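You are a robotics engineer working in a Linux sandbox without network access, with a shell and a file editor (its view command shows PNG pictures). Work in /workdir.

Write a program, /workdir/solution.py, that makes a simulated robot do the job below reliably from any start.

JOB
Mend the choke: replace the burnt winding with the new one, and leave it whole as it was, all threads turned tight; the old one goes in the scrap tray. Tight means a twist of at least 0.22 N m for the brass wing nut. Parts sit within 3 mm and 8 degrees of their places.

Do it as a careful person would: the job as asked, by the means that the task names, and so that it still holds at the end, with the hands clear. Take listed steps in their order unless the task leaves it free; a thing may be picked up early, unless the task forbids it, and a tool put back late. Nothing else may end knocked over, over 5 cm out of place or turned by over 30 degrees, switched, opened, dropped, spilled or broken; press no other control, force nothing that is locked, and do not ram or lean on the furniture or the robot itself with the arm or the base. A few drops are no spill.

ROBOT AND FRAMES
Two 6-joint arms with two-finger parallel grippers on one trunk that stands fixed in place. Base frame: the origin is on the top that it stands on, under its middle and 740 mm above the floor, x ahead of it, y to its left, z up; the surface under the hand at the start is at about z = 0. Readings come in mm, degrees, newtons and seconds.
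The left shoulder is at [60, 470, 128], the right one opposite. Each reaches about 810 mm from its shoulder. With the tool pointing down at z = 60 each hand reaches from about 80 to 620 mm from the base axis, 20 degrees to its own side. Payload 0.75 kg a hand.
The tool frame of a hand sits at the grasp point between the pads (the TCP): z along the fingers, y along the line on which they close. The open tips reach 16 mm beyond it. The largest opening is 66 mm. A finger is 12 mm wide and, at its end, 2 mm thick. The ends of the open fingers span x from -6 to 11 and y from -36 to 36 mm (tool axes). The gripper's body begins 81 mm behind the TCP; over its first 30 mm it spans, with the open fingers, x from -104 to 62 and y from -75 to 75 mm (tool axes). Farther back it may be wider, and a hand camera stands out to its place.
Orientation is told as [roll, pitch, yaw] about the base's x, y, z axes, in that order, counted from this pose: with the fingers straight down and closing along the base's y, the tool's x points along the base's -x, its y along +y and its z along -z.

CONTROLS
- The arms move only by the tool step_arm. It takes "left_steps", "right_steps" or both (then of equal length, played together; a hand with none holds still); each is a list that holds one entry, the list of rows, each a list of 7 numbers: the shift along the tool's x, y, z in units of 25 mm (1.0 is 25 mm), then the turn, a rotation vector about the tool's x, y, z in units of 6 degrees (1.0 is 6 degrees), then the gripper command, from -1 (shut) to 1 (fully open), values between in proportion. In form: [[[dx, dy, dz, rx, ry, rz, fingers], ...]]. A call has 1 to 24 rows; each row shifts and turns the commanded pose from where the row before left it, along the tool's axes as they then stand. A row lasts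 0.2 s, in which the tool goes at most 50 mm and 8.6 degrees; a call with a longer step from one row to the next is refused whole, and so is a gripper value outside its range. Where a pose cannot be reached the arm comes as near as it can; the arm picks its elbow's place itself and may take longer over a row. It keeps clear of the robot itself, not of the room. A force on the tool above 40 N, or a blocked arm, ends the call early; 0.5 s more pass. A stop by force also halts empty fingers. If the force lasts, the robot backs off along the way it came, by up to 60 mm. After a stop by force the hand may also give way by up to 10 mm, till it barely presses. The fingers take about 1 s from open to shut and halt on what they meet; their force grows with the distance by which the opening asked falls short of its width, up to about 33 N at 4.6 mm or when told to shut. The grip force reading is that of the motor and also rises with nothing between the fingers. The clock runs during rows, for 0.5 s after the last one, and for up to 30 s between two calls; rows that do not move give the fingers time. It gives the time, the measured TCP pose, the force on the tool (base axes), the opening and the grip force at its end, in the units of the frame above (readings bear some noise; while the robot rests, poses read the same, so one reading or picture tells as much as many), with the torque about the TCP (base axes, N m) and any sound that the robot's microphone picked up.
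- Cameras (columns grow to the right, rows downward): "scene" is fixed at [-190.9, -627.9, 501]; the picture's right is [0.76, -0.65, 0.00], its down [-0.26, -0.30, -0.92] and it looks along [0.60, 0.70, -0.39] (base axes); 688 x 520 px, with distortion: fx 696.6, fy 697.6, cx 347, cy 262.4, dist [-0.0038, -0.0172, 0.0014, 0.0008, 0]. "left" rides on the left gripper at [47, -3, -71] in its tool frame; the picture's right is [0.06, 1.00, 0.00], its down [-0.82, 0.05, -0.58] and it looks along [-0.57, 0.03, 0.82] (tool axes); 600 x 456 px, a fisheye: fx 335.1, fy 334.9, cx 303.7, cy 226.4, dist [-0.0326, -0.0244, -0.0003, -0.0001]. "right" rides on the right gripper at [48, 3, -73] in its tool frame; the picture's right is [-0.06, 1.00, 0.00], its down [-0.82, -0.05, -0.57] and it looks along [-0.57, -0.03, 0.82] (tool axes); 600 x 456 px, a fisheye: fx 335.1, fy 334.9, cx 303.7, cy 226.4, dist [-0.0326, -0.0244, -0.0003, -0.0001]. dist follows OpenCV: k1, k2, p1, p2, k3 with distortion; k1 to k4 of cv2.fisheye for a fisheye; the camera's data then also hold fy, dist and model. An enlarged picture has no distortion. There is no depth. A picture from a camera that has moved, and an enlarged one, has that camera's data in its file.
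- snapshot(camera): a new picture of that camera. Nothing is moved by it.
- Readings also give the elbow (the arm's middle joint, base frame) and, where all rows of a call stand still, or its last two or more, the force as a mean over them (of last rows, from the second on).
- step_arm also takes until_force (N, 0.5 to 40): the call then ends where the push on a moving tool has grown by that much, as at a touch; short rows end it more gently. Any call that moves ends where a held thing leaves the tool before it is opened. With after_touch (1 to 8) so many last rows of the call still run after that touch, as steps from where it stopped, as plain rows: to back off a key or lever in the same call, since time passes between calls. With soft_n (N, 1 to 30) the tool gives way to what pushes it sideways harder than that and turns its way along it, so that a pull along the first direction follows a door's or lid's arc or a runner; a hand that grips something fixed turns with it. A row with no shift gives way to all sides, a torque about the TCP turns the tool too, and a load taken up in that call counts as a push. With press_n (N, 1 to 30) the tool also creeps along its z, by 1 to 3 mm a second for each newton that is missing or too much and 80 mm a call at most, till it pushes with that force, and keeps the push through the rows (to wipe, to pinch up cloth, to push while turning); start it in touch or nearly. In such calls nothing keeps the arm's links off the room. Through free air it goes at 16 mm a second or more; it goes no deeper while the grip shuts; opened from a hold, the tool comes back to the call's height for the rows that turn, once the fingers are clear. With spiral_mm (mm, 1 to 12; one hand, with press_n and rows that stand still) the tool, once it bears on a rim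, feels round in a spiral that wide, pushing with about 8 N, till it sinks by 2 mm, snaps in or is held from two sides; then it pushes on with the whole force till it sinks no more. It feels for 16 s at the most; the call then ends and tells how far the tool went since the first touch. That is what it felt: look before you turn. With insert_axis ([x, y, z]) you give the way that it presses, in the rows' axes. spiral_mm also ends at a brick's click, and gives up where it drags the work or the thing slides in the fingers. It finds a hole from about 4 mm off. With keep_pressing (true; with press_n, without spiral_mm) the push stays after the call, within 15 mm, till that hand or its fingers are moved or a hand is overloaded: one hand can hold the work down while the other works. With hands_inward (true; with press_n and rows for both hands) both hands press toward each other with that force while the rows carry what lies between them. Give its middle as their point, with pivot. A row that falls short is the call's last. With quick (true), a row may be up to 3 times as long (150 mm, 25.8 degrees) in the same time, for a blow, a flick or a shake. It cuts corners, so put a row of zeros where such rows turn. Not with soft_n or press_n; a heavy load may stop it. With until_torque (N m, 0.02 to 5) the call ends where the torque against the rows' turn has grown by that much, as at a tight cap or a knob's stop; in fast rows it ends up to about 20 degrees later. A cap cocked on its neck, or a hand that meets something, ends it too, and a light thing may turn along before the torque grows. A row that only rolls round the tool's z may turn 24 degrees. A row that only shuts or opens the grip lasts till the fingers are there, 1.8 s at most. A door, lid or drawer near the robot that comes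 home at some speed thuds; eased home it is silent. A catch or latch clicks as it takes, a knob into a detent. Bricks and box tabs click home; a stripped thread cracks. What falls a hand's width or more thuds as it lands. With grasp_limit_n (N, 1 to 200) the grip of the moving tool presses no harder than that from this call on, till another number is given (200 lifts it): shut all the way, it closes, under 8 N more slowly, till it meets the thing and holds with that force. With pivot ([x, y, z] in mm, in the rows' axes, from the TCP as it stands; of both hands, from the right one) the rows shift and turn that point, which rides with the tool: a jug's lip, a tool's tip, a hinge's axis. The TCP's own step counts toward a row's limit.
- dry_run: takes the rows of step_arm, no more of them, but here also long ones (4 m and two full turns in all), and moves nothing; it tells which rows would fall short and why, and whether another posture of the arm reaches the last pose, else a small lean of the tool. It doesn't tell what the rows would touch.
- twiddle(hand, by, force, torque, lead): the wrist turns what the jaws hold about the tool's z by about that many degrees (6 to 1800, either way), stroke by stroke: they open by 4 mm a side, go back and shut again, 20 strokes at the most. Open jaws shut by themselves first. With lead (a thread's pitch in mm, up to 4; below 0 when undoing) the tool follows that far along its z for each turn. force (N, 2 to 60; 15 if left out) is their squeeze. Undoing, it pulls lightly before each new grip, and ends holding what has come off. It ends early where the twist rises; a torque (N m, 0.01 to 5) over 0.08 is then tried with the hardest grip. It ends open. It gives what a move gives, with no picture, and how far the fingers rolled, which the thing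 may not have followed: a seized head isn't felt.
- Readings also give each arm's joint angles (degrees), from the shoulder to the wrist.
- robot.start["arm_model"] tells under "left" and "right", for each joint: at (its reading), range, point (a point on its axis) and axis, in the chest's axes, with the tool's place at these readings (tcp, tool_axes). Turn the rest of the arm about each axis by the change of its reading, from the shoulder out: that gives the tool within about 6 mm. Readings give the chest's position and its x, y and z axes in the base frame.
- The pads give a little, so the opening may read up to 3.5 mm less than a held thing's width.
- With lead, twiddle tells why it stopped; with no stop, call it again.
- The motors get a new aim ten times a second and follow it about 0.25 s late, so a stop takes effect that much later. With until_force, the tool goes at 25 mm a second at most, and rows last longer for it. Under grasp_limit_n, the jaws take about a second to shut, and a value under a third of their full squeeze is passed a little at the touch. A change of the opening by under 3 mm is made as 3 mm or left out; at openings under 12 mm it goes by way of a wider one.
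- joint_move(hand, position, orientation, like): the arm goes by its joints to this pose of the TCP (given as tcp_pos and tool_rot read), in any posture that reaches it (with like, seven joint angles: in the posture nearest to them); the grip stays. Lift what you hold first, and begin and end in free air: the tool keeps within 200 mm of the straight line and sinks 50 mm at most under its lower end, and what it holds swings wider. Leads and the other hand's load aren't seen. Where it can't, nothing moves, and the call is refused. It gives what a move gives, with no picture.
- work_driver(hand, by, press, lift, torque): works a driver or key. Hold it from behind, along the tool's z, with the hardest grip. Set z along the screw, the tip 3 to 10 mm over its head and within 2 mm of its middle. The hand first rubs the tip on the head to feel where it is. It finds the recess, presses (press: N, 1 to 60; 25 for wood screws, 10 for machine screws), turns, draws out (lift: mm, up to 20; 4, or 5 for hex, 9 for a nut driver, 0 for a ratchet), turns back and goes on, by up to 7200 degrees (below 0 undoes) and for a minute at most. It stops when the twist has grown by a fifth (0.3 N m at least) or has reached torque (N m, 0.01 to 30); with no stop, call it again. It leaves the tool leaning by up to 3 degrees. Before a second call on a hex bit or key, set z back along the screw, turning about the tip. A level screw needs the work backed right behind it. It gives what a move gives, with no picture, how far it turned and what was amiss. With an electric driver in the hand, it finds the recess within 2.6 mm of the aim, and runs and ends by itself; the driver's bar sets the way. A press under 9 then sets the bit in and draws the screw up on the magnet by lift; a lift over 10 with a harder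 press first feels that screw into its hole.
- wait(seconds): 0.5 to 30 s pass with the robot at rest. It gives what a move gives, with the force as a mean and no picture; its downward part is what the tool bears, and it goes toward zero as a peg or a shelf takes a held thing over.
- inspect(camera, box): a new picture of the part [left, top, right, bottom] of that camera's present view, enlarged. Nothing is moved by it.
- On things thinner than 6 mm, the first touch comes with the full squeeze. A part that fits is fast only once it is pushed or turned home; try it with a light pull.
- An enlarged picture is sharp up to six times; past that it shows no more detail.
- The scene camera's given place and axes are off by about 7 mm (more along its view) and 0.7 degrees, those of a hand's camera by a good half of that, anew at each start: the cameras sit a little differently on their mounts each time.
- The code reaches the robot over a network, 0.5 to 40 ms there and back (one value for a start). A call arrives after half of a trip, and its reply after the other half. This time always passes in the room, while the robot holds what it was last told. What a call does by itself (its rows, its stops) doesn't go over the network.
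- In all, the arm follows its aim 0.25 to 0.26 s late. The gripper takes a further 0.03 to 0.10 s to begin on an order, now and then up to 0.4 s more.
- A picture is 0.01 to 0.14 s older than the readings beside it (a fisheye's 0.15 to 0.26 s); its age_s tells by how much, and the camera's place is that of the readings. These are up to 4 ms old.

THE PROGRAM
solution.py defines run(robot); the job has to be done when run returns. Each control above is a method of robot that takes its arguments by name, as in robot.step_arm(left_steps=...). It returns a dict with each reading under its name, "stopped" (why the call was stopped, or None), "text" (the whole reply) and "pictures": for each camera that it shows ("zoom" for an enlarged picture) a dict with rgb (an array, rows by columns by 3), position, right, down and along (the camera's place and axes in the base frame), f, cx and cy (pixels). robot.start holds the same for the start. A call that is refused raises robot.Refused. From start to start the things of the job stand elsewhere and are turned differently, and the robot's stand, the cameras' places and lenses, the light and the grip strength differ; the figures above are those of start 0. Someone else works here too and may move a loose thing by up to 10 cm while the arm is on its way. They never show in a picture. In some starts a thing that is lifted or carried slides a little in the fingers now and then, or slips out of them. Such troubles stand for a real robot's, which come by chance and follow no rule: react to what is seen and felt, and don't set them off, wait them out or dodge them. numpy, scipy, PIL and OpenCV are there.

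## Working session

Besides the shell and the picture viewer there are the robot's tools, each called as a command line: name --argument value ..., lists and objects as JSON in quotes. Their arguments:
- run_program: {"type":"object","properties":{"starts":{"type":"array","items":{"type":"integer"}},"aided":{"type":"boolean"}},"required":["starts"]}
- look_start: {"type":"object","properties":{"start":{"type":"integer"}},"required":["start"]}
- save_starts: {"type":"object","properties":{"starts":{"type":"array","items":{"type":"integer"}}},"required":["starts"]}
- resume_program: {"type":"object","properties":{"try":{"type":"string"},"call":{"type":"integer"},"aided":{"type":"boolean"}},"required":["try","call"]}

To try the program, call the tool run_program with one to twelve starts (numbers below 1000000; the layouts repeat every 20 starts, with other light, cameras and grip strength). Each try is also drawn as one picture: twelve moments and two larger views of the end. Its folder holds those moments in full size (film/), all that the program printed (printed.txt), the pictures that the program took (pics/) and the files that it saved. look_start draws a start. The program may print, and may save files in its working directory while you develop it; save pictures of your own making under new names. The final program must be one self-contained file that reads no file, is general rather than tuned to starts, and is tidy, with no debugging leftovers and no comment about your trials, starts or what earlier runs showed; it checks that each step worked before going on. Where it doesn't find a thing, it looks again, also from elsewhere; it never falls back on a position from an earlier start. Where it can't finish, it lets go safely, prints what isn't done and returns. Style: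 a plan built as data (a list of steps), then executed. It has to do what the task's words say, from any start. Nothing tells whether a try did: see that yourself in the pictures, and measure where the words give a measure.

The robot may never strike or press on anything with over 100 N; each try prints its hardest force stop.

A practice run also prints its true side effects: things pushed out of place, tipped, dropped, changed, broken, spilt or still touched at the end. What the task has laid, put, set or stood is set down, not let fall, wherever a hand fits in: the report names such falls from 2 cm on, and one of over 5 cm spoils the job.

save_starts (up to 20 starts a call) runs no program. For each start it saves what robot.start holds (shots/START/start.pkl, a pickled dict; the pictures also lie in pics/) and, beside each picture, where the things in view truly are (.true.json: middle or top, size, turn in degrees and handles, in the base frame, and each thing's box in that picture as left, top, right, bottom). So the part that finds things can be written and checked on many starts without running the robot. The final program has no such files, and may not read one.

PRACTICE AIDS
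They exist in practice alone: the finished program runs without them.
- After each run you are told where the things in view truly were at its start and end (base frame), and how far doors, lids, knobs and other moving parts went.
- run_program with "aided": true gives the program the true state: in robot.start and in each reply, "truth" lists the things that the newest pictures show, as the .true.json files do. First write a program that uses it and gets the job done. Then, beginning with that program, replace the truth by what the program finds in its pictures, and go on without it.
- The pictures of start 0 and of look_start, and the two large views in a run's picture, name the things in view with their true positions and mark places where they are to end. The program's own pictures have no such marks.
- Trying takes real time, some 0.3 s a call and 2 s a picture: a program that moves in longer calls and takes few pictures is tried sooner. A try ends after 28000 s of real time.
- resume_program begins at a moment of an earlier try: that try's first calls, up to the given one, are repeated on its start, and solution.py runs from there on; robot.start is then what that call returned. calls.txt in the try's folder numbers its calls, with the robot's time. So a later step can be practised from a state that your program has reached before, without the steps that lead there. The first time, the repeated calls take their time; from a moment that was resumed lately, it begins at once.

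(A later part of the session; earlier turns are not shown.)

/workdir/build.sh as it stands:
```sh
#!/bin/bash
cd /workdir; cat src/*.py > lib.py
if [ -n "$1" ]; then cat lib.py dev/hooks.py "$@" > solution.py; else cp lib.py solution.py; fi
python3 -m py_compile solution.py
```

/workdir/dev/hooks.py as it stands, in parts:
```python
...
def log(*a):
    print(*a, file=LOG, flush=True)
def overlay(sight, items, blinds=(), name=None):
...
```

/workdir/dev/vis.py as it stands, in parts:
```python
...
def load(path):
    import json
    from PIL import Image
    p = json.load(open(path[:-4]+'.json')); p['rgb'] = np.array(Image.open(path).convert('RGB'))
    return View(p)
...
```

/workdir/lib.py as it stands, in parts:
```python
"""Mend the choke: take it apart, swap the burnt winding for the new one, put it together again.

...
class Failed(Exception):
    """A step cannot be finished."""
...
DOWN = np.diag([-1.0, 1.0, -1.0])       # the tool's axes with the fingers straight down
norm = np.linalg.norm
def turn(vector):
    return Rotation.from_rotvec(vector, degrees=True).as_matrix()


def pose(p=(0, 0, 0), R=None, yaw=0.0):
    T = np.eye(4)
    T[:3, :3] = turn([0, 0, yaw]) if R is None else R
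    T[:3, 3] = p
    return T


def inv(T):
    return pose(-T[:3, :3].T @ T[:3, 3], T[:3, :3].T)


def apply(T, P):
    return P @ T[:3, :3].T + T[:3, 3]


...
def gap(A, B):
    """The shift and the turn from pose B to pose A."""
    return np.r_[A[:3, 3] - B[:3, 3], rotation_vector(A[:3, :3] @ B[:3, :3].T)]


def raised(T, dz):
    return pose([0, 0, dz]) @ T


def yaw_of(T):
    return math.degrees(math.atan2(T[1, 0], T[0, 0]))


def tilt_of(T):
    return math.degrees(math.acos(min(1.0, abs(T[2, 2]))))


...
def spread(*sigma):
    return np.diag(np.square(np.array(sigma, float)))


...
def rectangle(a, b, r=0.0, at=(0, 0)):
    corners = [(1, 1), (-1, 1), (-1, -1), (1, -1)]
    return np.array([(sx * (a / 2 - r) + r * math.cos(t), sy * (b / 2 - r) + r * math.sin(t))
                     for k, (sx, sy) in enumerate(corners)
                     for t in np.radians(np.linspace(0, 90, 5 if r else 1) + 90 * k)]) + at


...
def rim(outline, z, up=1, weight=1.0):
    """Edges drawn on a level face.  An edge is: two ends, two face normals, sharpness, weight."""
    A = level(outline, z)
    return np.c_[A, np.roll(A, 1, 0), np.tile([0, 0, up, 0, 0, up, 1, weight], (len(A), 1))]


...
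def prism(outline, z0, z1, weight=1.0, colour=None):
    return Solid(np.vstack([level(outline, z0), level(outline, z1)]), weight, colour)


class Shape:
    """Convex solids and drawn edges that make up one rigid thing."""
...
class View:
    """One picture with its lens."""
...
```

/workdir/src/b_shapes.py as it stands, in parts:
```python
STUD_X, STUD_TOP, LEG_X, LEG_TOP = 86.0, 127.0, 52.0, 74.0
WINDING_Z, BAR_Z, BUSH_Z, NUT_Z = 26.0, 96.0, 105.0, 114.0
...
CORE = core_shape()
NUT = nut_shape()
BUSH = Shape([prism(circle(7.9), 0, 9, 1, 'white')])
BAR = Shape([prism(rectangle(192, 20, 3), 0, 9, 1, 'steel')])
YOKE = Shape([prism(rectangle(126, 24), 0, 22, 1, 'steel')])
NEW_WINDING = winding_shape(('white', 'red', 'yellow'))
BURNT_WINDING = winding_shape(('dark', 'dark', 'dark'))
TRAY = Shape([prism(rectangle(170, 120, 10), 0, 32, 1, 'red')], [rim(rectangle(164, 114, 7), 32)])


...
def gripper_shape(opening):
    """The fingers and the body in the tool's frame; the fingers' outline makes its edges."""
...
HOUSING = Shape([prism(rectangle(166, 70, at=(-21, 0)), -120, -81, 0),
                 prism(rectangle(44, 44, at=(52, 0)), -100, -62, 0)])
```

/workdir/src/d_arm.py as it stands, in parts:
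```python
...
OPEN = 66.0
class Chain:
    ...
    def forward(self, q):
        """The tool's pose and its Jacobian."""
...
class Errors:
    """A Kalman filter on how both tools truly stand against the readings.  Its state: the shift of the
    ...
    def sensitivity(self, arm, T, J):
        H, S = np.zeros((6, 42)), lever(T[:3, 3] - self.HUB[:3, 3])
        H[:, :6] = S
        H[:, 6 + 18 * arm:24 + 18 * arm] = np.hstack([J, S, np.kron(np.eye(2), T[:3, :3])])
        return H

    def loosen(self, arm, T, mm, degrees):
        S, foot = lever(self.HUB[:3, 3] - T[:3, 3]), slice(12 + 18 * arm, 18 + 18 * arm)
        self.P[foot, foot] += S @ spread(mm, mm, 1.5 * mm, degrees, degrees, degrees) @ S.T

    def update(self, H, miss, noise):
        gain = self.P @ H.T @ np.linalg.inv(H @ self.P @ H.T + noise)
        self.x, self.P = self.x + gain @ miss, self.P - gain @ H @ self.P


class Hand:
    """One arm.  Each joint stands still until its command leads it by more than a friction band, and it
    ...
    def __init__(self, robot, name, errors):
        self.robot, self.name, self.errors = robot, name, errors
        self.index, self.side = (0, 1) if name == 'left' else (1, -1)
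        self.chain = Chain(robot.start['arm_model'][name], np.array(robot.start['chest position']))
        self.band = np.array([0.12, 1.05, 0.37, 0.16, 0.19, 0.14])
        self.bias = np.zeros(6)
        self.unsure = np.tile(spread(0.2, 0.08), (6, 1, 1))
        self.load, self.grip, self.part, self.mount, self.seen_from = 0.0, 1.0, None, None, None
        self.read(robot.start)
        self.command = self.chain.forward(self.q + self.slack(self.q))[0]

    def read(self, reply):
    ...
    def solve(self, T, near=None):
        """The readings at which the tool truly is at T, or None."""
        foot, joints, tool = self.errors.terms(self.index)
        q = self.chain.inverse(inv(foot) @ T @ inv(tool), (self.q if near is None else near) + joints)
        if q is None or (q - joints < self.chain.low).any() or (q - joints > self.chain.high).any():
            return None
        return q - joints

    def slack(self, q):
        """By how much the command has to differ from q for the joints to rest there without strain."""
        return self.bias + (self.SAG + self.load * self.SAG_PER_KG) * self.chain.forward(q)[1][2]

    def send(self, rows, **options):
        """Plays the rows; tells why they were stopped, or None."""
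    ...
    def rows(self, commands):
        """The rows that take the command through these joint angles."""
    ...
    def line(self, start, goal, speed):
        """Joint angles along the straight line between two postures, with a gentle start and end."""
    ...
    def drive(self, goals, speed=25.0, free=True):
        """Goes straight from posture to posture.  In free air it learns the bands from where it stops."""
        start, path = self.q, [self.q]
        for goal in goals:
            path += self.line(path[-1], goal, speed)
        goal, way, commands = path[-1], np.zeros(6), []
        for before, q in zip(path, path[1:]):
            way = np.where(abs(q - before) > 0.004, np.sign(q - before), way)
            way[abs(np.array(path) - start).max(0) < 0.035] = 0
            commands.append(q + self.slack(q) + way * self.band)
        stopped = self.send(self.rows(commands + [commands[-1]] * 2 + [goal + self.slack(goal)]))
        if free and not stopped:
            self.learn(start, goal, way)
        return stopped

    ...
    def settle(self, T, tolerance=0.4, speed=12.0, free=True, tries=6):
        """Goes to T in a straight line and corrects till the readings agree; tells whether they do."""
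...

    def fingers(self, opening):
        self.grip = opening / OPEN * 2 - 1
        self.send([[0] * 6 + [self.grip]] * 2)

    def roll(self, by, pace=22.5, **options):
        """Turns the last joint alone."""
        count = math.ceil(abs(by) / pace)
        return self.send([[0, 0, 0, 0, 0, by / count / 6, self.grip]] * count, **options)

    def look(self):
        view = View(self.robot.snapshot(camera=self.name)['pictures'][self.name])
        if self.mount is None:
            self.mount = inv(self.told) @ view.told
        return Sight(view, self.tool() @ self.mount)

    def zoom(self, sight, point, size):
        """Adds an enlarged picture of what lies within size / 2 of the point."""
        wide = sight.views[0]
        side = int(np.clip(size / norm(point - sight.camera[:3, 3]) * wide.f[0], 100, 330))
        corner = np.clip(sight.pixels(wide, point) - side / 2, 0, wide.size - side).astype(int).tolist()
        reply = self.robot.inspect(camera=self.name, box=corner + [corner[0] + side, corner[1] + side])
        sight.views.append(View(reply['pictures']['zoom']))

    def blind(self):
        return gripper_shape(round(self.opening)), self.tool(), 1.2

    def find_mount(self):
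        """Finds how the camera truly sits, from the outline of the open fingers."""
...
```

View /tmp/m.png

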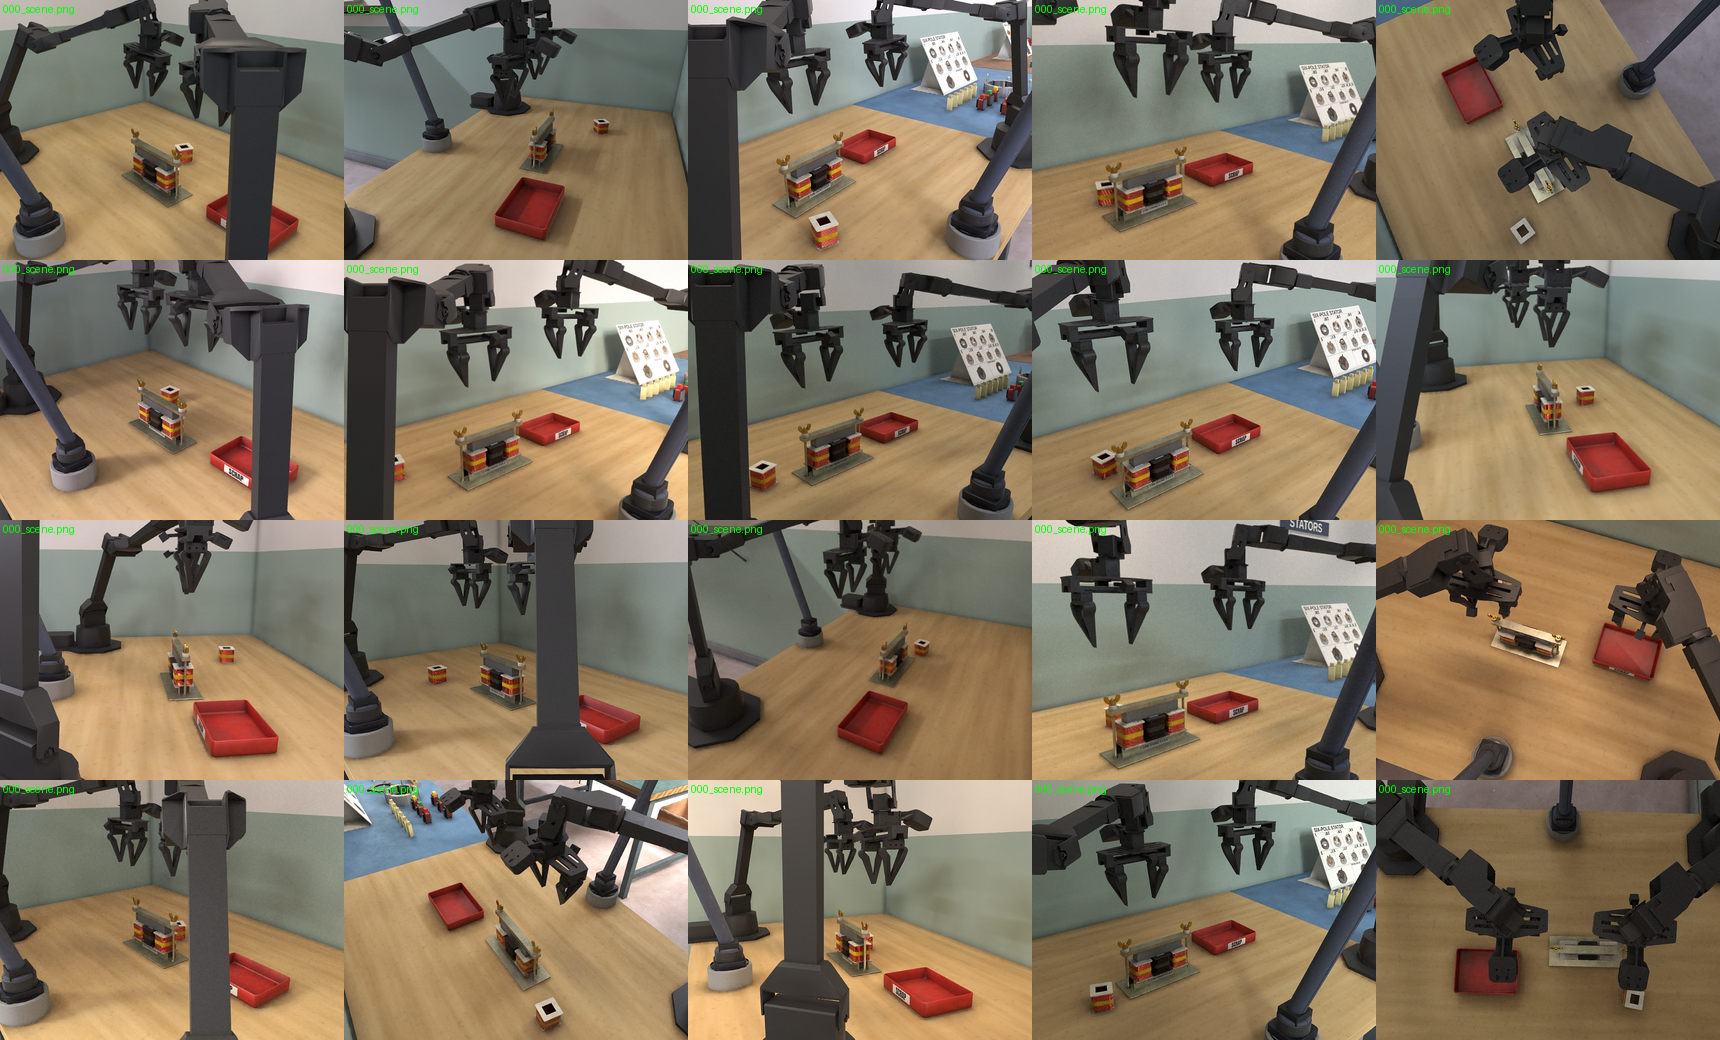

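```bash
cd /workdir && python3 - <<'E'
import re
s=open('src/b_shapes.py').read()
s=s.replace('''TRAY = Shape([prism(rectangle(170, 120, 10), 0, 32, 1, 'red')], [rim(rectangle(164, 114, 7), 32)])
''','''TRAY = Shape([prism(rectangle(170, 120, 10), 0, 4, 0, 'red')]
             + [prism(rectangle(170, 3, at=(0, side * 58.5)), 0, 32, 0, 'red') for side in (-1, 1)]
             + [prism(rectangle(3, 120, at=(side * 83.5, 0)), 0, 32, 0, 'red') for side in (-1, 1)],
             [rim(rectangle(170, 120, 10), 32), rim(rectangle(164, 114, 7), 32), rim(rectangle(170, 120, 10), 0)])
''')
open('src/b_shapes.py','w').write(s)
s=open('src/d_arm.py').read()
s=s.replace("self.rows(commands + [commands[-1]] * 2 + [goal + self.slack(goal)])","self.rows(commands + [commands[-1]] * 2 + [goal + self.slack(goal)])")
s=s.replace('''        return self.send([[0, 0, 0, 0, 0, by / count / 6, self.grip]] * count, **options)
''','''        still = [0] * 6 + [self.grip]
        return self.send([still] + [[0, 0, 0, 0, 0, by / count / 6, self.grip]] * count + [still] * 2, **options)
''')
s=s.replace('''    def fingers(self, opening):
        self.grip = opening / OPEN * 2 - 1
        self.send([[0] * 6 + [self.grip]] * 2)

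    def roll(self, by, pace=22.5, **options):
        """Turns the last joint alone."""
        count = math.ceil(abs(by) / pace)
''','''    def fingers(self, opening):
        self.grip = opening / OPEN * 2 - 1
        self.send([[0] * 6 + [self.grip]] * 2)

    def relax(self):
        """Takes the strain off the joints where they stand."""
        self.send(self.rows([self.q + self.slack(self.q)] * 2))

    def roll(self, by, opening, pace=22.5, **options):
        """Sets the fingers, then turns the last joint alone."""
        self.grip = opening / OPEN * 2 - 1
        count = math.ceil(abs(by) / pace + 1e-9)
''')
open('src/d_arm.py','w').write(s)
E
cat > src/e_plan.py <<'E'
# ---------------------------------------------------------------- parts and ways

def grips(height, yaws, offset=2.5):
    """Poses of the tool in a part's frame, with the finger tips so high above its underside."""
    return [pose([0, 0, height + 16], turn([0, 0, yaw]) @ DOWN) @ pose([-offset, 0, 0]) for yaw in yaws]


class Part:
    """A loose thing: where it belongs on the choke, how high its underside must be to be free of it,
    how it is gripped and how wide it is there."""

    def __init__(self, name, shape, seat=None, free_z=0.0, grips=(), width=0.0, kg=0.0):
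        self.name, self.shape, self.seat, self.free_z = name, shape, seat, free_z
        self.grips, self.width, self.kg = grips, width, kg
        self.T, self.seated, self.hand, self.held = None, False, None, None

    def where(self):
        return self.hand.tool() @ self.held if self.hand else self.T

    def opening(self):
        return min(OPEN, self.width + 16)


def make_parts():
    across, middle = grips(32, (0, 180)), pose([0, 0, WINDING_Z])
    parts = [Part('tray', TRAY),
             Part('new winding', NEW_WINDING, middle, LEG_TOP, across, 48, 0.2),
             Part('burnt winding', BURNT_WINDING, middle, LEG_TOP, across, 48, 0.2),
             Part('yoke', YOKE, pose([0, 0, LEG_TOP]), LEG_TOP, grips(7, (0, 180)), 24, 0.5),
             Part('bar', BAR, pose([0, 0, BAR_Z]), STUD_TOP, grips(2.5, (0, 180)), 20, 0.25)]
    for side, x in (('left', -STUD_X), ('right', STUD_X)):
        parts += [Part(side + ' bush', BUSH, pose([x, 0, BUSH_Z]), STUD_TOP, grips(2.5, (0, 90, 180, 270)), 16),
                  Part(side + ' nut', NUT, pose([x, 0, NUT_Z]), STUD_TOP, grips(3.5, (90, 270), 0), 33.4)]
    return {part.name: part for part in parts}


class Ground:
    """The heights of what stands on the table."""

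    CELL, CORNER, SIZE = 2.0, np.array([-100, -600]), np.array([500, 600])

    def __init__(self, things):
        top = np.zeros(self.SIZE[::-1], np.float32)
        solids = [apply(T, solid.corners) for shape, T in things for solid in shape.solids]
        for P in sorted(solids, key=lambda P: P[:, 2].max()):
            cv2.fillConvexPoly(top, cv2.convexHull(self.cells(P)), float(P[:, 2].max()))
        self.maps = {0: top}

    def cells(self, P):
        return ((P[..., :2] - self.CORNER) / self.CELL).round().clip(0, self.SIZE - 1).astype(np.int32)

    def height(self, P, margin):
        if margin not in self.maps:
            disc = cv2.getStructuringElement(cv2.MORPH_ELLIPSE, (2 * int(margin / self.CELL) + 1,) * 2)
            self.maps[margin] = cv2.dilate(self.maps[0], disc)
        cells = self.cells(P)
        return self.maps[margin][cells[..., 1], cells[..., 0]]

    def lack(self, P, margin):
        """By how much the points would have to rise to be clear of all within the margin."""
        return (self.height(P, margin) - P[..., 2]).max(-1)

    def admits(self, tool, opening):
        """Whether the gripper has room there."""
        P = hand_points(opening)
        tips = P[:, 2] > -25
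        return self.lack(apply(tool, P[tips]), 2) < 1.5 and self.lack(apply(tool, P[~tips]), 12) < -6


@lru_cache(None)
def hand_points(opening):
    return np.vstack([gripper_shape(round(opening)).points, HOUSING.points])


def route(hand, start, goal, ground, body):
    """Postures that lead from start to goal in an arch over what stands between, or None."""
    poses = [hand.tool(q) for q in [start] + hand.line(start, goal, 15)]
    lifts = [max(0.0, ground.lack(apply(T, body), 14) + 11) for T in poses]
    run = np.cumsum([0] + [norm(gap(A, B) * [1, 1, 0, 1, 1, 1]) + 1e-3 for A, B in zip(poses, poses[1:])])
    height = np.array([T[2, 3] for T in poses]) + lifts
    corners = [0]
    while corners[-1] < len(poses) - 1:
        i = corners[-1]
        slope = (height[i + 1:] - height[i]) / (run[i + 1:] - run[i])
        corners.append(i + 1 + np.flatnonzero((slope.max() - slope) * (run[i + 1:] - run[i]) < 3)[-1])
    way = [hand.solve(raised(poses[i], lifts[i]), goal) for i in corners if lifts[i] > 3 or 0 < i < corners[-1]]
    return None if any(q is None for q in way) else way + [goal]


E
cat > src/f_job.py <<'E'
# ---------------------------------------------------------------- the job

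class Again(Exception):
    """Something is not where it was thought to be: the step begins anew."""


class Job:
    def __init__(self, robot):
        self.errors = Errors()
        self.hands = [Hand(robot, name, self.errors) for name in ('left', 'right')]
        self.parts = make_parts()
        self.choke = None

    # ---- seeing

    def things(self, *but):
        things = [(p.shape, p.where()) for p in self.parts.values() if p.T is not None and p not in but]
        return things if self.choke is None or CORE in but else things + [(CORE, self.choke)]

    def blinds(self, hand, *but):
        return [hand.blind()] + [(shape, T, 0.0) for shape, T in self.things(*but)]

    def locate(self, hand, sight, searches=1):
        """Corrects the hand's place by the choke in its pictures; tells whether the choke was seen."""
        T = hand.tool()
        moved = 0 if hand.seen_from is None else norm(gap(T, hand.seen_from) * [1, 1, 1, 2, 2, 2])
        self.errors.loosen(hand.index, T, 0.3 + min(1.0, moved / 150), 0.06 + min(0.2, moved / 800))
        hand.seen_from = T
        H = self.errors.sensitivity(hand.index, T, hand.chain.forward(hand.q)[1])
        doubt = H @ self.errors.P @ H.T + spread(0.5, 0.5, 0.5, 0.2, 0.2, 0.3)
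        fit = sight.fit(CORE, self.choke, pose(T[:3, 3]), doubt, self.blinds(hand, CORE), searches)
        note('  locate', fit.score, fit.amount, fit.offset)
        if fit.score < 0.45 or fit.amount < 40:
            return False
        noise = np.linalg.inv(fit.information + np.eye(6) * 1e-4) + spread(0.1, 0.1, 0.1, 0.08, 0.08, 0.08)
        self.errors.update(H, gap(self.choke @ inv(fit.T) @ T, T), noise)
        sight.camera = hand.tool() @ hand.mount
        return True

    def observe(self, hand, part, close=True):
        """Looks at a part and at the choke; tells whether the part is where it was thought to be."""
        sight, T = hand.look(), part.where()
        if close:
            point = apply(T, part.shape.middle)
            if part.shape.radius > 50:
                point = point - hand.tool()[:3, 0] * (part.shape.radius - 25)
            hand.zoom(sight, point, min(100, 40 + 2 * part.shape.radius))
        self.locate(hand, sight)
        T = part.where()
        if part.hand:
            pivot, doubt = hand.tool() @ pose([0, 0, 10]), spread(1.5, 0.6, 1.5, 1.2, 4, 1.2)
        elif part.seated:
            pivot, doubt = T, spread(0.8, 0.8, 1.2, 0.7, 0.7, 6 if part.shape is NUT else 1)
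        else:
            pivot, doubt = T, spread(3, 3, 1.5, 0.6, 0.6, 5)
        if part.shape is BUSH:
            pivot, doubt = T, spread(*[2 if part.hand else 1 if part.seated else 3] * 2, 1.2, *[3 if part.hand else 0.6] * 2, 0.01)
        fit = sight.fit(part.shape, T, pivot, doubt, self.blinds(hand, part), 2)
        note('  see', part.name, fit.score, fit.amount, fit.offset, sight=sight, job=self, hand=hand, part=part, fit=fit)
        if fit.score < 0.4 or fit.amount < 8:
            return False
        part.T = fit.T
        if part.hand:
            part.held = inv(hand.tool()) @ fit.T
        return True

    # ---- moving

    def body(self, hand, opening=None, part=None, held=None):
        points = hand_points(round(hand.opening if opening is None else opening))
        return points if part is None else np.vstack([points, apply(held, part.shape.points)])

    def travel(self, hand, tool):
        """Takes the hand, with what it holds, over everything to that pose."""
        for other in self.hands:
            if other is not hand and not other.resting:
                self.rest(other)
        hand.resting = False
        part, goal = hand.part, hand.solve(tool)
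        body = self.body(hand, None, part, part and part.held)
        way = None if goal is None else route(hand, hand.q, goal, Ground(self.things(part)), body)
        if way is None:
            raise Again(f'the {hand.name} hand finds no way')
        if hand.drive(way, 18 if part else 28):
            raise Again(f'the {hand.name} hand was stopped on its way')

    def rest(self, hand):
        goal = hand.solve(pose([260, 330 * hand.side, 240], DOWN))
        hand.drive(route(hand, hand.q, goal, Ground(self.things()), self.body(hand)) or [goal], 28)
        hand.resting = True

    def over(self, part, T, seated):
        """The part's pose just clear above T."""
        return raised(T, part.free_z + 5 - T[2, 3] if seated else 14)

    def hover(self, part, T, grip):
        """The tool's pose with its tips just above the part."""
        tool = T @ grip
        return raised(tool, apply(T, part.shape.points)[:, 2].max() + 16 + 11 - tool[2, 3])

    def choose(self, part, source, goal, ground):
        """The best hand and grip to take a part from one (pose, seated) to another, or None."""
        options = []
        choices = [(part.hand, inv(part.held))] if part.hand and source is None else \
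            [(hand, grip) for hand in self.hands for grip in part.grips]
        for hand, grip in choices:
            ends = [end for end in (source, goal) if end]
            postures = [hand.solve(tool) for T, seated in ends
                        for tool in (self.over(part, T, seated) @ grip, self.hover(part, T, grip), T @ grip)]
            if any(q is None for q in postures) or not all(ground.admits(T @ grip, part.opening()) for T, _ in ends):
                continue
            first, last = postures[0] if source else hand.q, postures[-3]
            if route(hand, first, last, ground, self.body(hand, part.width, part, inv(grip))) is None:
                continue
            Q = np.array(postures)
            cost = abs(first[5] - last[5]) + abs(Q[:, 5]).max() + 4 * max(0, 45 - Q[:, 2].min())
            options.append((cost, hand, grip))
        return min(options, key=lambda o: o[0])[1:] if options else None

    def spots(self, part, near, ground, shared=False):
        """Free places on the table for a part, the nearest first."""
        x, y = np.meshgrid(np.arange(190, 521, 15), np.arange(-330, 331, 15))
        places, found = np.c_[x.ravel(), y.ravel(), np.zeros(x.size)], []
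        for yaw in (0, 180, 90, -90):
            R = turn([0, 0, yaw_of(near) + yaw])
            P = places[:, None] + part.shape.points[::3] @ R.T
            free = (ground.height(P, 44).max(1) == 0) & (P[..., 0].min(1) > 150)
            cost = norm(places - near[:3, 3], axis=1) + abs(yaw) / 3
            cost += (abs(P[..., 1]).min(1) < 70) * (places[:, 0] < 300) * (-200 if shared else 200)
            found += [(c, pose(p, R)) for c, p in zip(cost[free], places[free])]
        return [T for _, T in sorted(found, key=lambda f: f[0])]

    def pick(self, part, hand, grip):
        if abs(hand.opening - part.opening()) > 2:
            hand.fingers(part.opening())
        self.travel(hand, self.hover(part, part.T, grip))
        for goal in (self.hover, lambda part, T, grip: T @ grip):
            for _ in range(3):
                if not self.observe(hand, part):
                    raise Again(f'the {part.name} is not there')
                if goal != self.hover or norm(gap(hand.tool(), goal(part, part.T, grip))[:2]) < 2:
                    break
                hand.settle(goal(part, part.T, grip), 1.0)
            hand.settle(part.T @ grip, 1.0 if goal == self.hover else 0.5)
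        hand.fingers(0)
        note('  shut', hand.opening)
        if not -4.5 < hand.opening - part.width < 2:
            raise Again(f'the fingers missed the {part.name}')
        hand.part, part.hand, part.held = part, hand, inv(hand.tool()) @ part.T

    def lift(self, part):
        hand = part.hand
        hand.load = part.kg
        goal = self.over(part, part.where(), part.seated) @ inv(part.held)
        hand.drive([hand.solve(goal)], 6, False)
        hand.settle(goal, 1.5, 6, False)
        part.seated = False
        if not self.observe(hand, part):
            raise Again(f'the {part.name} is not in the fingers')

    def put(self, part, T, seated):
        hand = part.hand
        over = self.over(part, T, seated)
        self.travel(hand, over @ inv(part.held))
        if part.shape is NUT and seated:
            T = raised(T, 6.5)
        for attempt in range(4):
            for _ in range(5 if seated else 1):
                if not self.observe(hand, part):
                    raise Again(f'the {part.name} is not in the fingers')
                miss = gap(part.where(), over)
                note('  line up', miss)
                if norm(miss[:2]) + math.radians(abs(miss[5])) * part.shape.radius < 0.5 and norm(miss[3:5]) < 1.5:
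                    break
                hand.settle(over @ inv(part.held), 0.35 if seated else 1.5)
            for z in ([max(T[2, 3], part.free_z - 6)] if seated else []) + [T[2, 3] - 1]:
                hand.drive([hand.solve(raised(T, z - T[2, 3]) @ inv(part.held))], 5, False)
                note('  lowered', z, gap(part.where(), T))
                if part.where()[2, 3] > z + 3.5:
                    break
            else:
                break
            hand.settle(over @ inv(part.held), 1.0, 6, False)
        else:
            raise Again(f'the {part.name} does not go in')
        self.release(part, seated)

    def release(self, part, seated):
        hand = part.hand
        hand.load = 0.0
        hand.relax()
        part.T, part.seated, part.hand, hand.part = part.where(), seated, None, None
        hand.fingers(part.opening())
        hand.drive([hand.solve(self.hover(part, part.T, inv(part.held)))], 10)
        if not self.observe(hand, part):
            raise Again(f'the {part.name} did not stay')

    def move(self, part, goals, seated=False):
        """Takes a part to the first of the goals that can be reached, if need be by way of the table."""
        ground = Ground(self.things(part))
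        source = None if part.hand else (part.T, part.seated)
        for T in goals:
            choice = self.choose(part, source, (T, seated), ground)
            if choice:
                break
        else:
            for spot in self.spots(part, part.where(), ground, True)[:200]:
                if self.choose(part, source, (spot, False), ground) and \
                        any(self.choose(part, (spot, False), (T, seated), ground) for T in goals[:4]):
                    self.move(part, [spot])
                    return self.move(part, goals, seated)
            raise Failed(f'no hand can take the {part.name} to its place')
        note('move', part.name, choice[0].name, T[:3, 3], yaw_of(T))
        if not part.hand:
            self.pick(part, *choice)
        self.lift(part)
        self.put(part, T, seated)

    # ---- the steps

    def park(self, part):
        self.move(part, self.spots(part, part.where(), Ground(self.things(part))))

    def scrap(self, part):
        tray = self.parts['tray'].T
        self.move(part, [tray @ pose([0, 0, 4], yaw=yaw) for yaw in (0, 180, 90, -90)])

    def seat(self, part):
        self.move(part, [self.choke @ part.seat @ pose(yaw=yaw) for yaw in (0, 180)], True)

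    def nut_hand(self, nut):
        hand = self.hands[nut.name.startswith('right')]
        if abs(hand.opening - 46) > 2:
            hand.fingers(46)
        grip = min(nut.grips, key=lambda g: abs((hand.solve(nut.T @ g) if hand.solve(nut.T @ g) is not None else np.full(6, 999))[5]))
        self.travel(hand, self.hover(nut, nut.T, grip))
        if not self.observe(hand, nut):
            raise Again(f'the {nut.name} is not there')
        return hand

    def straddle(self, hand, nut, way):
        """Sets the open fingers at the wing tips, with half a turn of the wrist to go."""
        options = [(hand.solve(nut.T @ grip), grip) for grip in nut.grips]
        q, grip = max([o for o in options if o[0] is not None], key=lambda o: o[0][5] * way)
        if abs(q[5] - hand.q[5]) > 12:
            hand.roll(hand.q[5] - q[5], 46)
            if not self.observe(hand, nut, False):
                raise Again(f'the {nut.name} is not there')
        hand.settle(pose(apply(self.choke @ nut.seat, np.array([0, 0, nut.T[2, 3] - NUT_Z])), yaw=yaw_of(nut.T)) @ grip, 0.8)
        return min(180.0, 168 + hand.q[5] * way)

    def stroke(self, hand, nut, by, **options):
        before = hand.tool()
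        stopped = hand.roll(by, 0, **options)
        nut.T = raised(hand.tool() @ inv(before) @ nut.T, -by / 360)
        note('  stroke', by, stopped, hand.q[5], hand.opening, hand.torque, nut.T[2, 3])
        return stopped

    def undo(self, nut):
        hand = self.nut_hand(nut)
        for _ in range(24):
            self.stroke(hand, nut, -self.straddle(hand, nut, -1))
            if nut.T[2, 3] > NUT_Z + 4:
                before = hand.tool()
                hand.drive([hand.solve(raised(before, 4.5))], 5, False)
                note('  pull', hand.tool()[2, 3] - before[2, 3])
                if hand.tool()[2, 3] > before[2, 3] + 2.2:
                    hand.part, nut.hand, nut.held = nut, hand, inv(before) @ nut.T
                    return
                hand.relax()
            hand.fingers(46)
        raise Failed(f'the {nut.name} does not come off')

    def tighten(self, nut):
        hand = self.nut_hand(nut)
        for _ in range(24):
            stopped = self.stroke(hand, nut, self.straddle(hand, nut, 1), until_torque=0.12)
            if stopped or hand.torque[2] > 0.15:
                break
            hand.fingers(46)
        for _ in range(14):
            if hand.torque[2] > 0.34:
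                break
            self.stroke(hand, nut, 5)
        hand.fingers(46)
        hand.drive([hand.solve(raised(hand.tool(), 26))], 10)
        self.observe(hand, nut)


PLAN = [('undo', 'left nut'), ('park', 'left nut'), ('park', 'left bush'),
        ('undo', 'right nut'), ('park', 'right nut'), ('park', 'right bush'),
        ('park', 'bar'), ('park', 'yoke'), ('scrap', 'burnt winding'),
        ('seat', 'new winding'), ('seat', 'yoke'), ('seat', 'bar'),
        ('seat', 'right bush'), ('seat', 'right nut'), ('tighten', 'right nut'),
        ('seat', 'left bush'), ('seat', 'left nut'), ('tighten', 'left nut')]
E
sed -i 's/self.load, self.grip, self.part, self.mount, self.seen_from = 0.0, 1.0, None, None, None/self.load, self.grip, self.part, self.resting = 0.0, 1.0, None, False\n        self.mount, self.seen_from = None, None/' src/d_arm.py
cat >> dev/hooks.py <<'E'
CNT=[0]
def fmt(a):
    return '%.2f'%a if isinstance(a,(float,np.floating)) else a
def note(*a, sight=None, job=None, hand=None, part=None, fit=None):
    a=[fmt(v) for v in a]
    if sight is not None:
        CNT[0]+=1; name='o%03d.jpg'%CNT[0]; a.append(name)
        overlay(sight,[(CORE,job.choke),(part.shape,fit.T)],job.blinds(hand,part,CORE),name)
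        a+=['at',fit.T[:3,3].round(1),'yaw %.1f tilt %.1f'%(yaw_of(fit.T),tilt_of(fit.T))]
        if part.hand: a+=['held',gap(inv(hand.tool())@fit.T,min((inv(g) for g in part.grips),key=lambda g:norm(gap(inv(hand.tool())@fit.T,g)[3:])))]
        DATA.append(dict(name=name,part=part.name,T=fit.T,camera=sight.camera,choke=job.choke,tool=hand.tool(),opening=hand.opening,held=bool(part.hand),hand=hand.name,
            things={p.name:p.where() for p in job.parts.values() if p.T is not None},pics=[v.raw for v in sight.views]))
    log(*a)
DATA=[]
_vinit=View.__init__
def vinit(self,picture):
    _vinit(self,picture); self.raw={k:(cv2.imencode('.jpg',v,[cv2.IMWRITE_JPEG_QUALITY,97,cv2.IMWRITE_JPEG_SAMPLING_FACTOR,cv2.IMWRITE_JPEG_SAMPLING_FACTOR_444])[1] if k=='rgb' else v) for k,v in picture.items()}
View.__init__=vinit
class Counter:
    def __init__(s,robot): s.r=robot; s.start=robot.start; s.n=0; s.Refused=robot.Refused
    def __getattr__(s,k):
        f=getattr(s.r,k)
        def g(**kw):
            s.n+=1; r=f(**kw)
            if r.get('stopped') or 'sound' in r['text'].lower() or 'heard' in r['text'].lower(): log('  !!',s.n,k,r['stopped'],'|',' '.join(l for l in r['text'].split('\n') if not l.startswith(('left_','right_','chest')))[:400])
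            return r
        return g
E
cat > dev/t3.py <<'E'
import traceback
def run(robot):
    robot=Counter(robot)
    tr=robot.start['truth']
    C=np.array([t for t in tr if t['name']=='choke core'][0]['centre'])*[1,1,0]
    job=Job(robot); job.choke=pose(C,yaw=-90)
    for p in job.parts.values():
        if p.seat is not None and p.name!='new winding': p.T=job.choke@p.seat; p.seated=True
    job.parts['tray'].T=pose(C+[60,-270,0],yaw=-90)
    w=[t for t in tr if t['name']=='winding' and t['centre'][2]<30][0]; log(w)
    job.parts['new winding'].T=pose(np.array(w['centre'])*[1,1,0],yaw=w['yaw'])
    try:
        for h in job.hands[::-1]:
            log('mount',h.find_mount(),h.mount[:3,3])
            for p,yaw in (([-110,0,200],0),([-60,30*h.side,190],-40*h.side),([-40,86*h.side,185],0)):
                p=C+p
                if h.side<0: p[1]=min(p[1],-40)
                job.travel(h,pose(p,turn([0,0,yaw])@DOWN)); job.locate(h,h.look(),3)
        for step,name in PLAN:
            log('STEP',step,name,'call',robot.n,'t',job.hands[0].reply['t'])
            getattr(job,step)(job.parts[name])
        for h in job.hands: job.rest(h)
    except Exception:
        log(traceback.format_exc()); print(traceback.format_exc()[-300:])
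    pickle.dump(DATA,open('data.pkl','wb'))
E
python3 -c "
import json; print(json.load(open('/workdir/shots/3/pics/000_scene.true.json')))" | head -c 900; ./build.sh dev/t3.py
```

```text
{'time_s': 0.0, 'things': [{'name': 'winding', 'centre': [370.0, 122.0, 49.0], 'size': [46.0, 48.0, 46.0], 'yaw': -90.0, 'tilt': 0, 'foot_top_z': [26.0, 72.0], 'box': [169, 368, 226, 427]}, {'name': 'winding', 'centre': [472.0, 128.0, 23.0], 'size': [46.0, 48.0, 46.0], 'yaw': 161.0, 'tilt': 0, 'foot_top_z': [0.0, 46.0], 'box': [126, 360, 172, 415]}, {'name': 'winding', 'centre': [370.0, 18.0, 49.0], 'size': [46.0, 48.0, 46.0], 'yaw': -90.0, 'tilt': 0, 'foot_top_z': [26.0, 72.0], 'box': [258, 345, 302, 398]}, {'name': 'laminated iron yoke', 'centre': [370.0, 70.0, 85.0], 'size': [126.0, 24.0, 22.0], 'yaw': -90.0, 'tilt': 0, 'foot_top_z': [74.0, 96.0], 'box': [180, 332, 289, 378]}, {'name': 'clamp bar', 'centre': [370.0, 70.0, 101.0], 'size': [192.0, 20.0, 9.0], 'yaw': -90.0, 'tilt': 0, 'foot_top_z': [96.0, 105.0], 'box': [152, 316, 308, 366]}, {'name': 'white insulating bush', 'centre': [
```

```bash
cd /workdir && python3 - <<'E'
s=open('src/f_job.py').read()
s=s.replace("q, grip = max([o for o in options if o[0] is not None], key=lambda o: o[0][5] * way)","q, grip = max([o for o in options if o[0] is not None], key=lambda o: o[0][5] * hand.side * way)")
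s=s.replace("hand.roll(hand.q[5] - q[5], 46)","hand.roll((hand.q[5] - q[5]) * hand.side, 46)")
s=s.replace("168 + hand.q[5] * way","168 + hand.q[5] * hand.side * way")
open('src/f_job.py','w').write(s)
E
./build.sh dev/t3.py
```

```text
(no output)
```

run_program --starts '[3]' --aided true

```text
start 3: the program ran to its end; ended at 1108 s after 773 calls; force stops 0; side effects: ch bush is still touched; picture: runs/008_start3/film.png
truly, at the start (base frame, mm): winding middle [370.0, 122.0, 49.0], turned -90.0 degrees; winding middle [472.0, 128.0, 23.0], turned 161.0 degrees; winding middle [370.0, 18.0, 49.0], turned -90.0 degrees; laminated iron yoke middle [370.0, 70.0, 85.0], turned -90.0 degrees; clamp bar middle [370.0, 70.0, 101.0], turned -90.0 degrees; white insulating bush middle [370.0, 156.0, 109.0], turned -90.0 degrees; white insulating bush middle [370.0, -16.0, 109.0], turned -90.0 degrees; brass wing nut middle [370.0, 156.0, 124.0], turned -90.0 degrees; brass wing nut middle [370.0, -16.0, 124.0], turned -90.0 degrees; burnt winding middle [370.0, 70.0, 49.0], turned -90.0 degrees; scrap tray top [430.0, -200.0, 4.0], turned -90.0 degrees; scrap tray middle [430.0, -200.0, 16.0], turned -90.0 degrees; choke core middle [370.0, 70.0, 64.0], turned -90.0 degrees
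truly, at the end (base frame, mm): winding middle [365.0, 123.0, 49.0], turned -88.0 degrees; winding middle [366.0, 71.0, 49.0], turned -89.0 degrees; winding middle [368.0, 19.0, 49.0], turned -88.0 degrees; laminated iron yoke middle [367.0, 72.0, 85.0], turned -88.0 degrees; clamp bar middle [366.0, 71.0, 105.0], turned -88.0 degrees; white insulating bush middle [364.0, 157.0, 135.0], turned -94.0 degrees; white insulating bush middle [369.0, -15.0, 108.0], turned -73.0 degrees; brass wing nut middle [316.0, 240.0, 10.0], turned 83.0 degrees; brass wing nut middle [369.0, -15.0, 123.0], turned 180.0 degrees; burnt winding middle [435.0, -198.0, 27.0], turned -88.0 degrees; scrap tray top [430.0, -200.0, 4.0], turned -90.0 degrees; choke core middle [366.0, 71.0, 64.0], turned -88.0 degrees; scrap tray middle [430.0, -200.0, 16.0], turned -90.0 degrees
^^^^^^^^^^^^^^^^^^^^^^^^^^^^^^^^^^^^^^^^^^^^^^^^^^^^^^^^^^^^^^
  File "solution.py", line 954, in move
    self.put(part, T, seated)
    ~~~~~~~~^^^^^^^^^^^^^^^^^
  File "solution.py", line 922, in put
    raise Again(f'the {part.name} does not go in')
<run_path>.Again: the left bush does not go in
```

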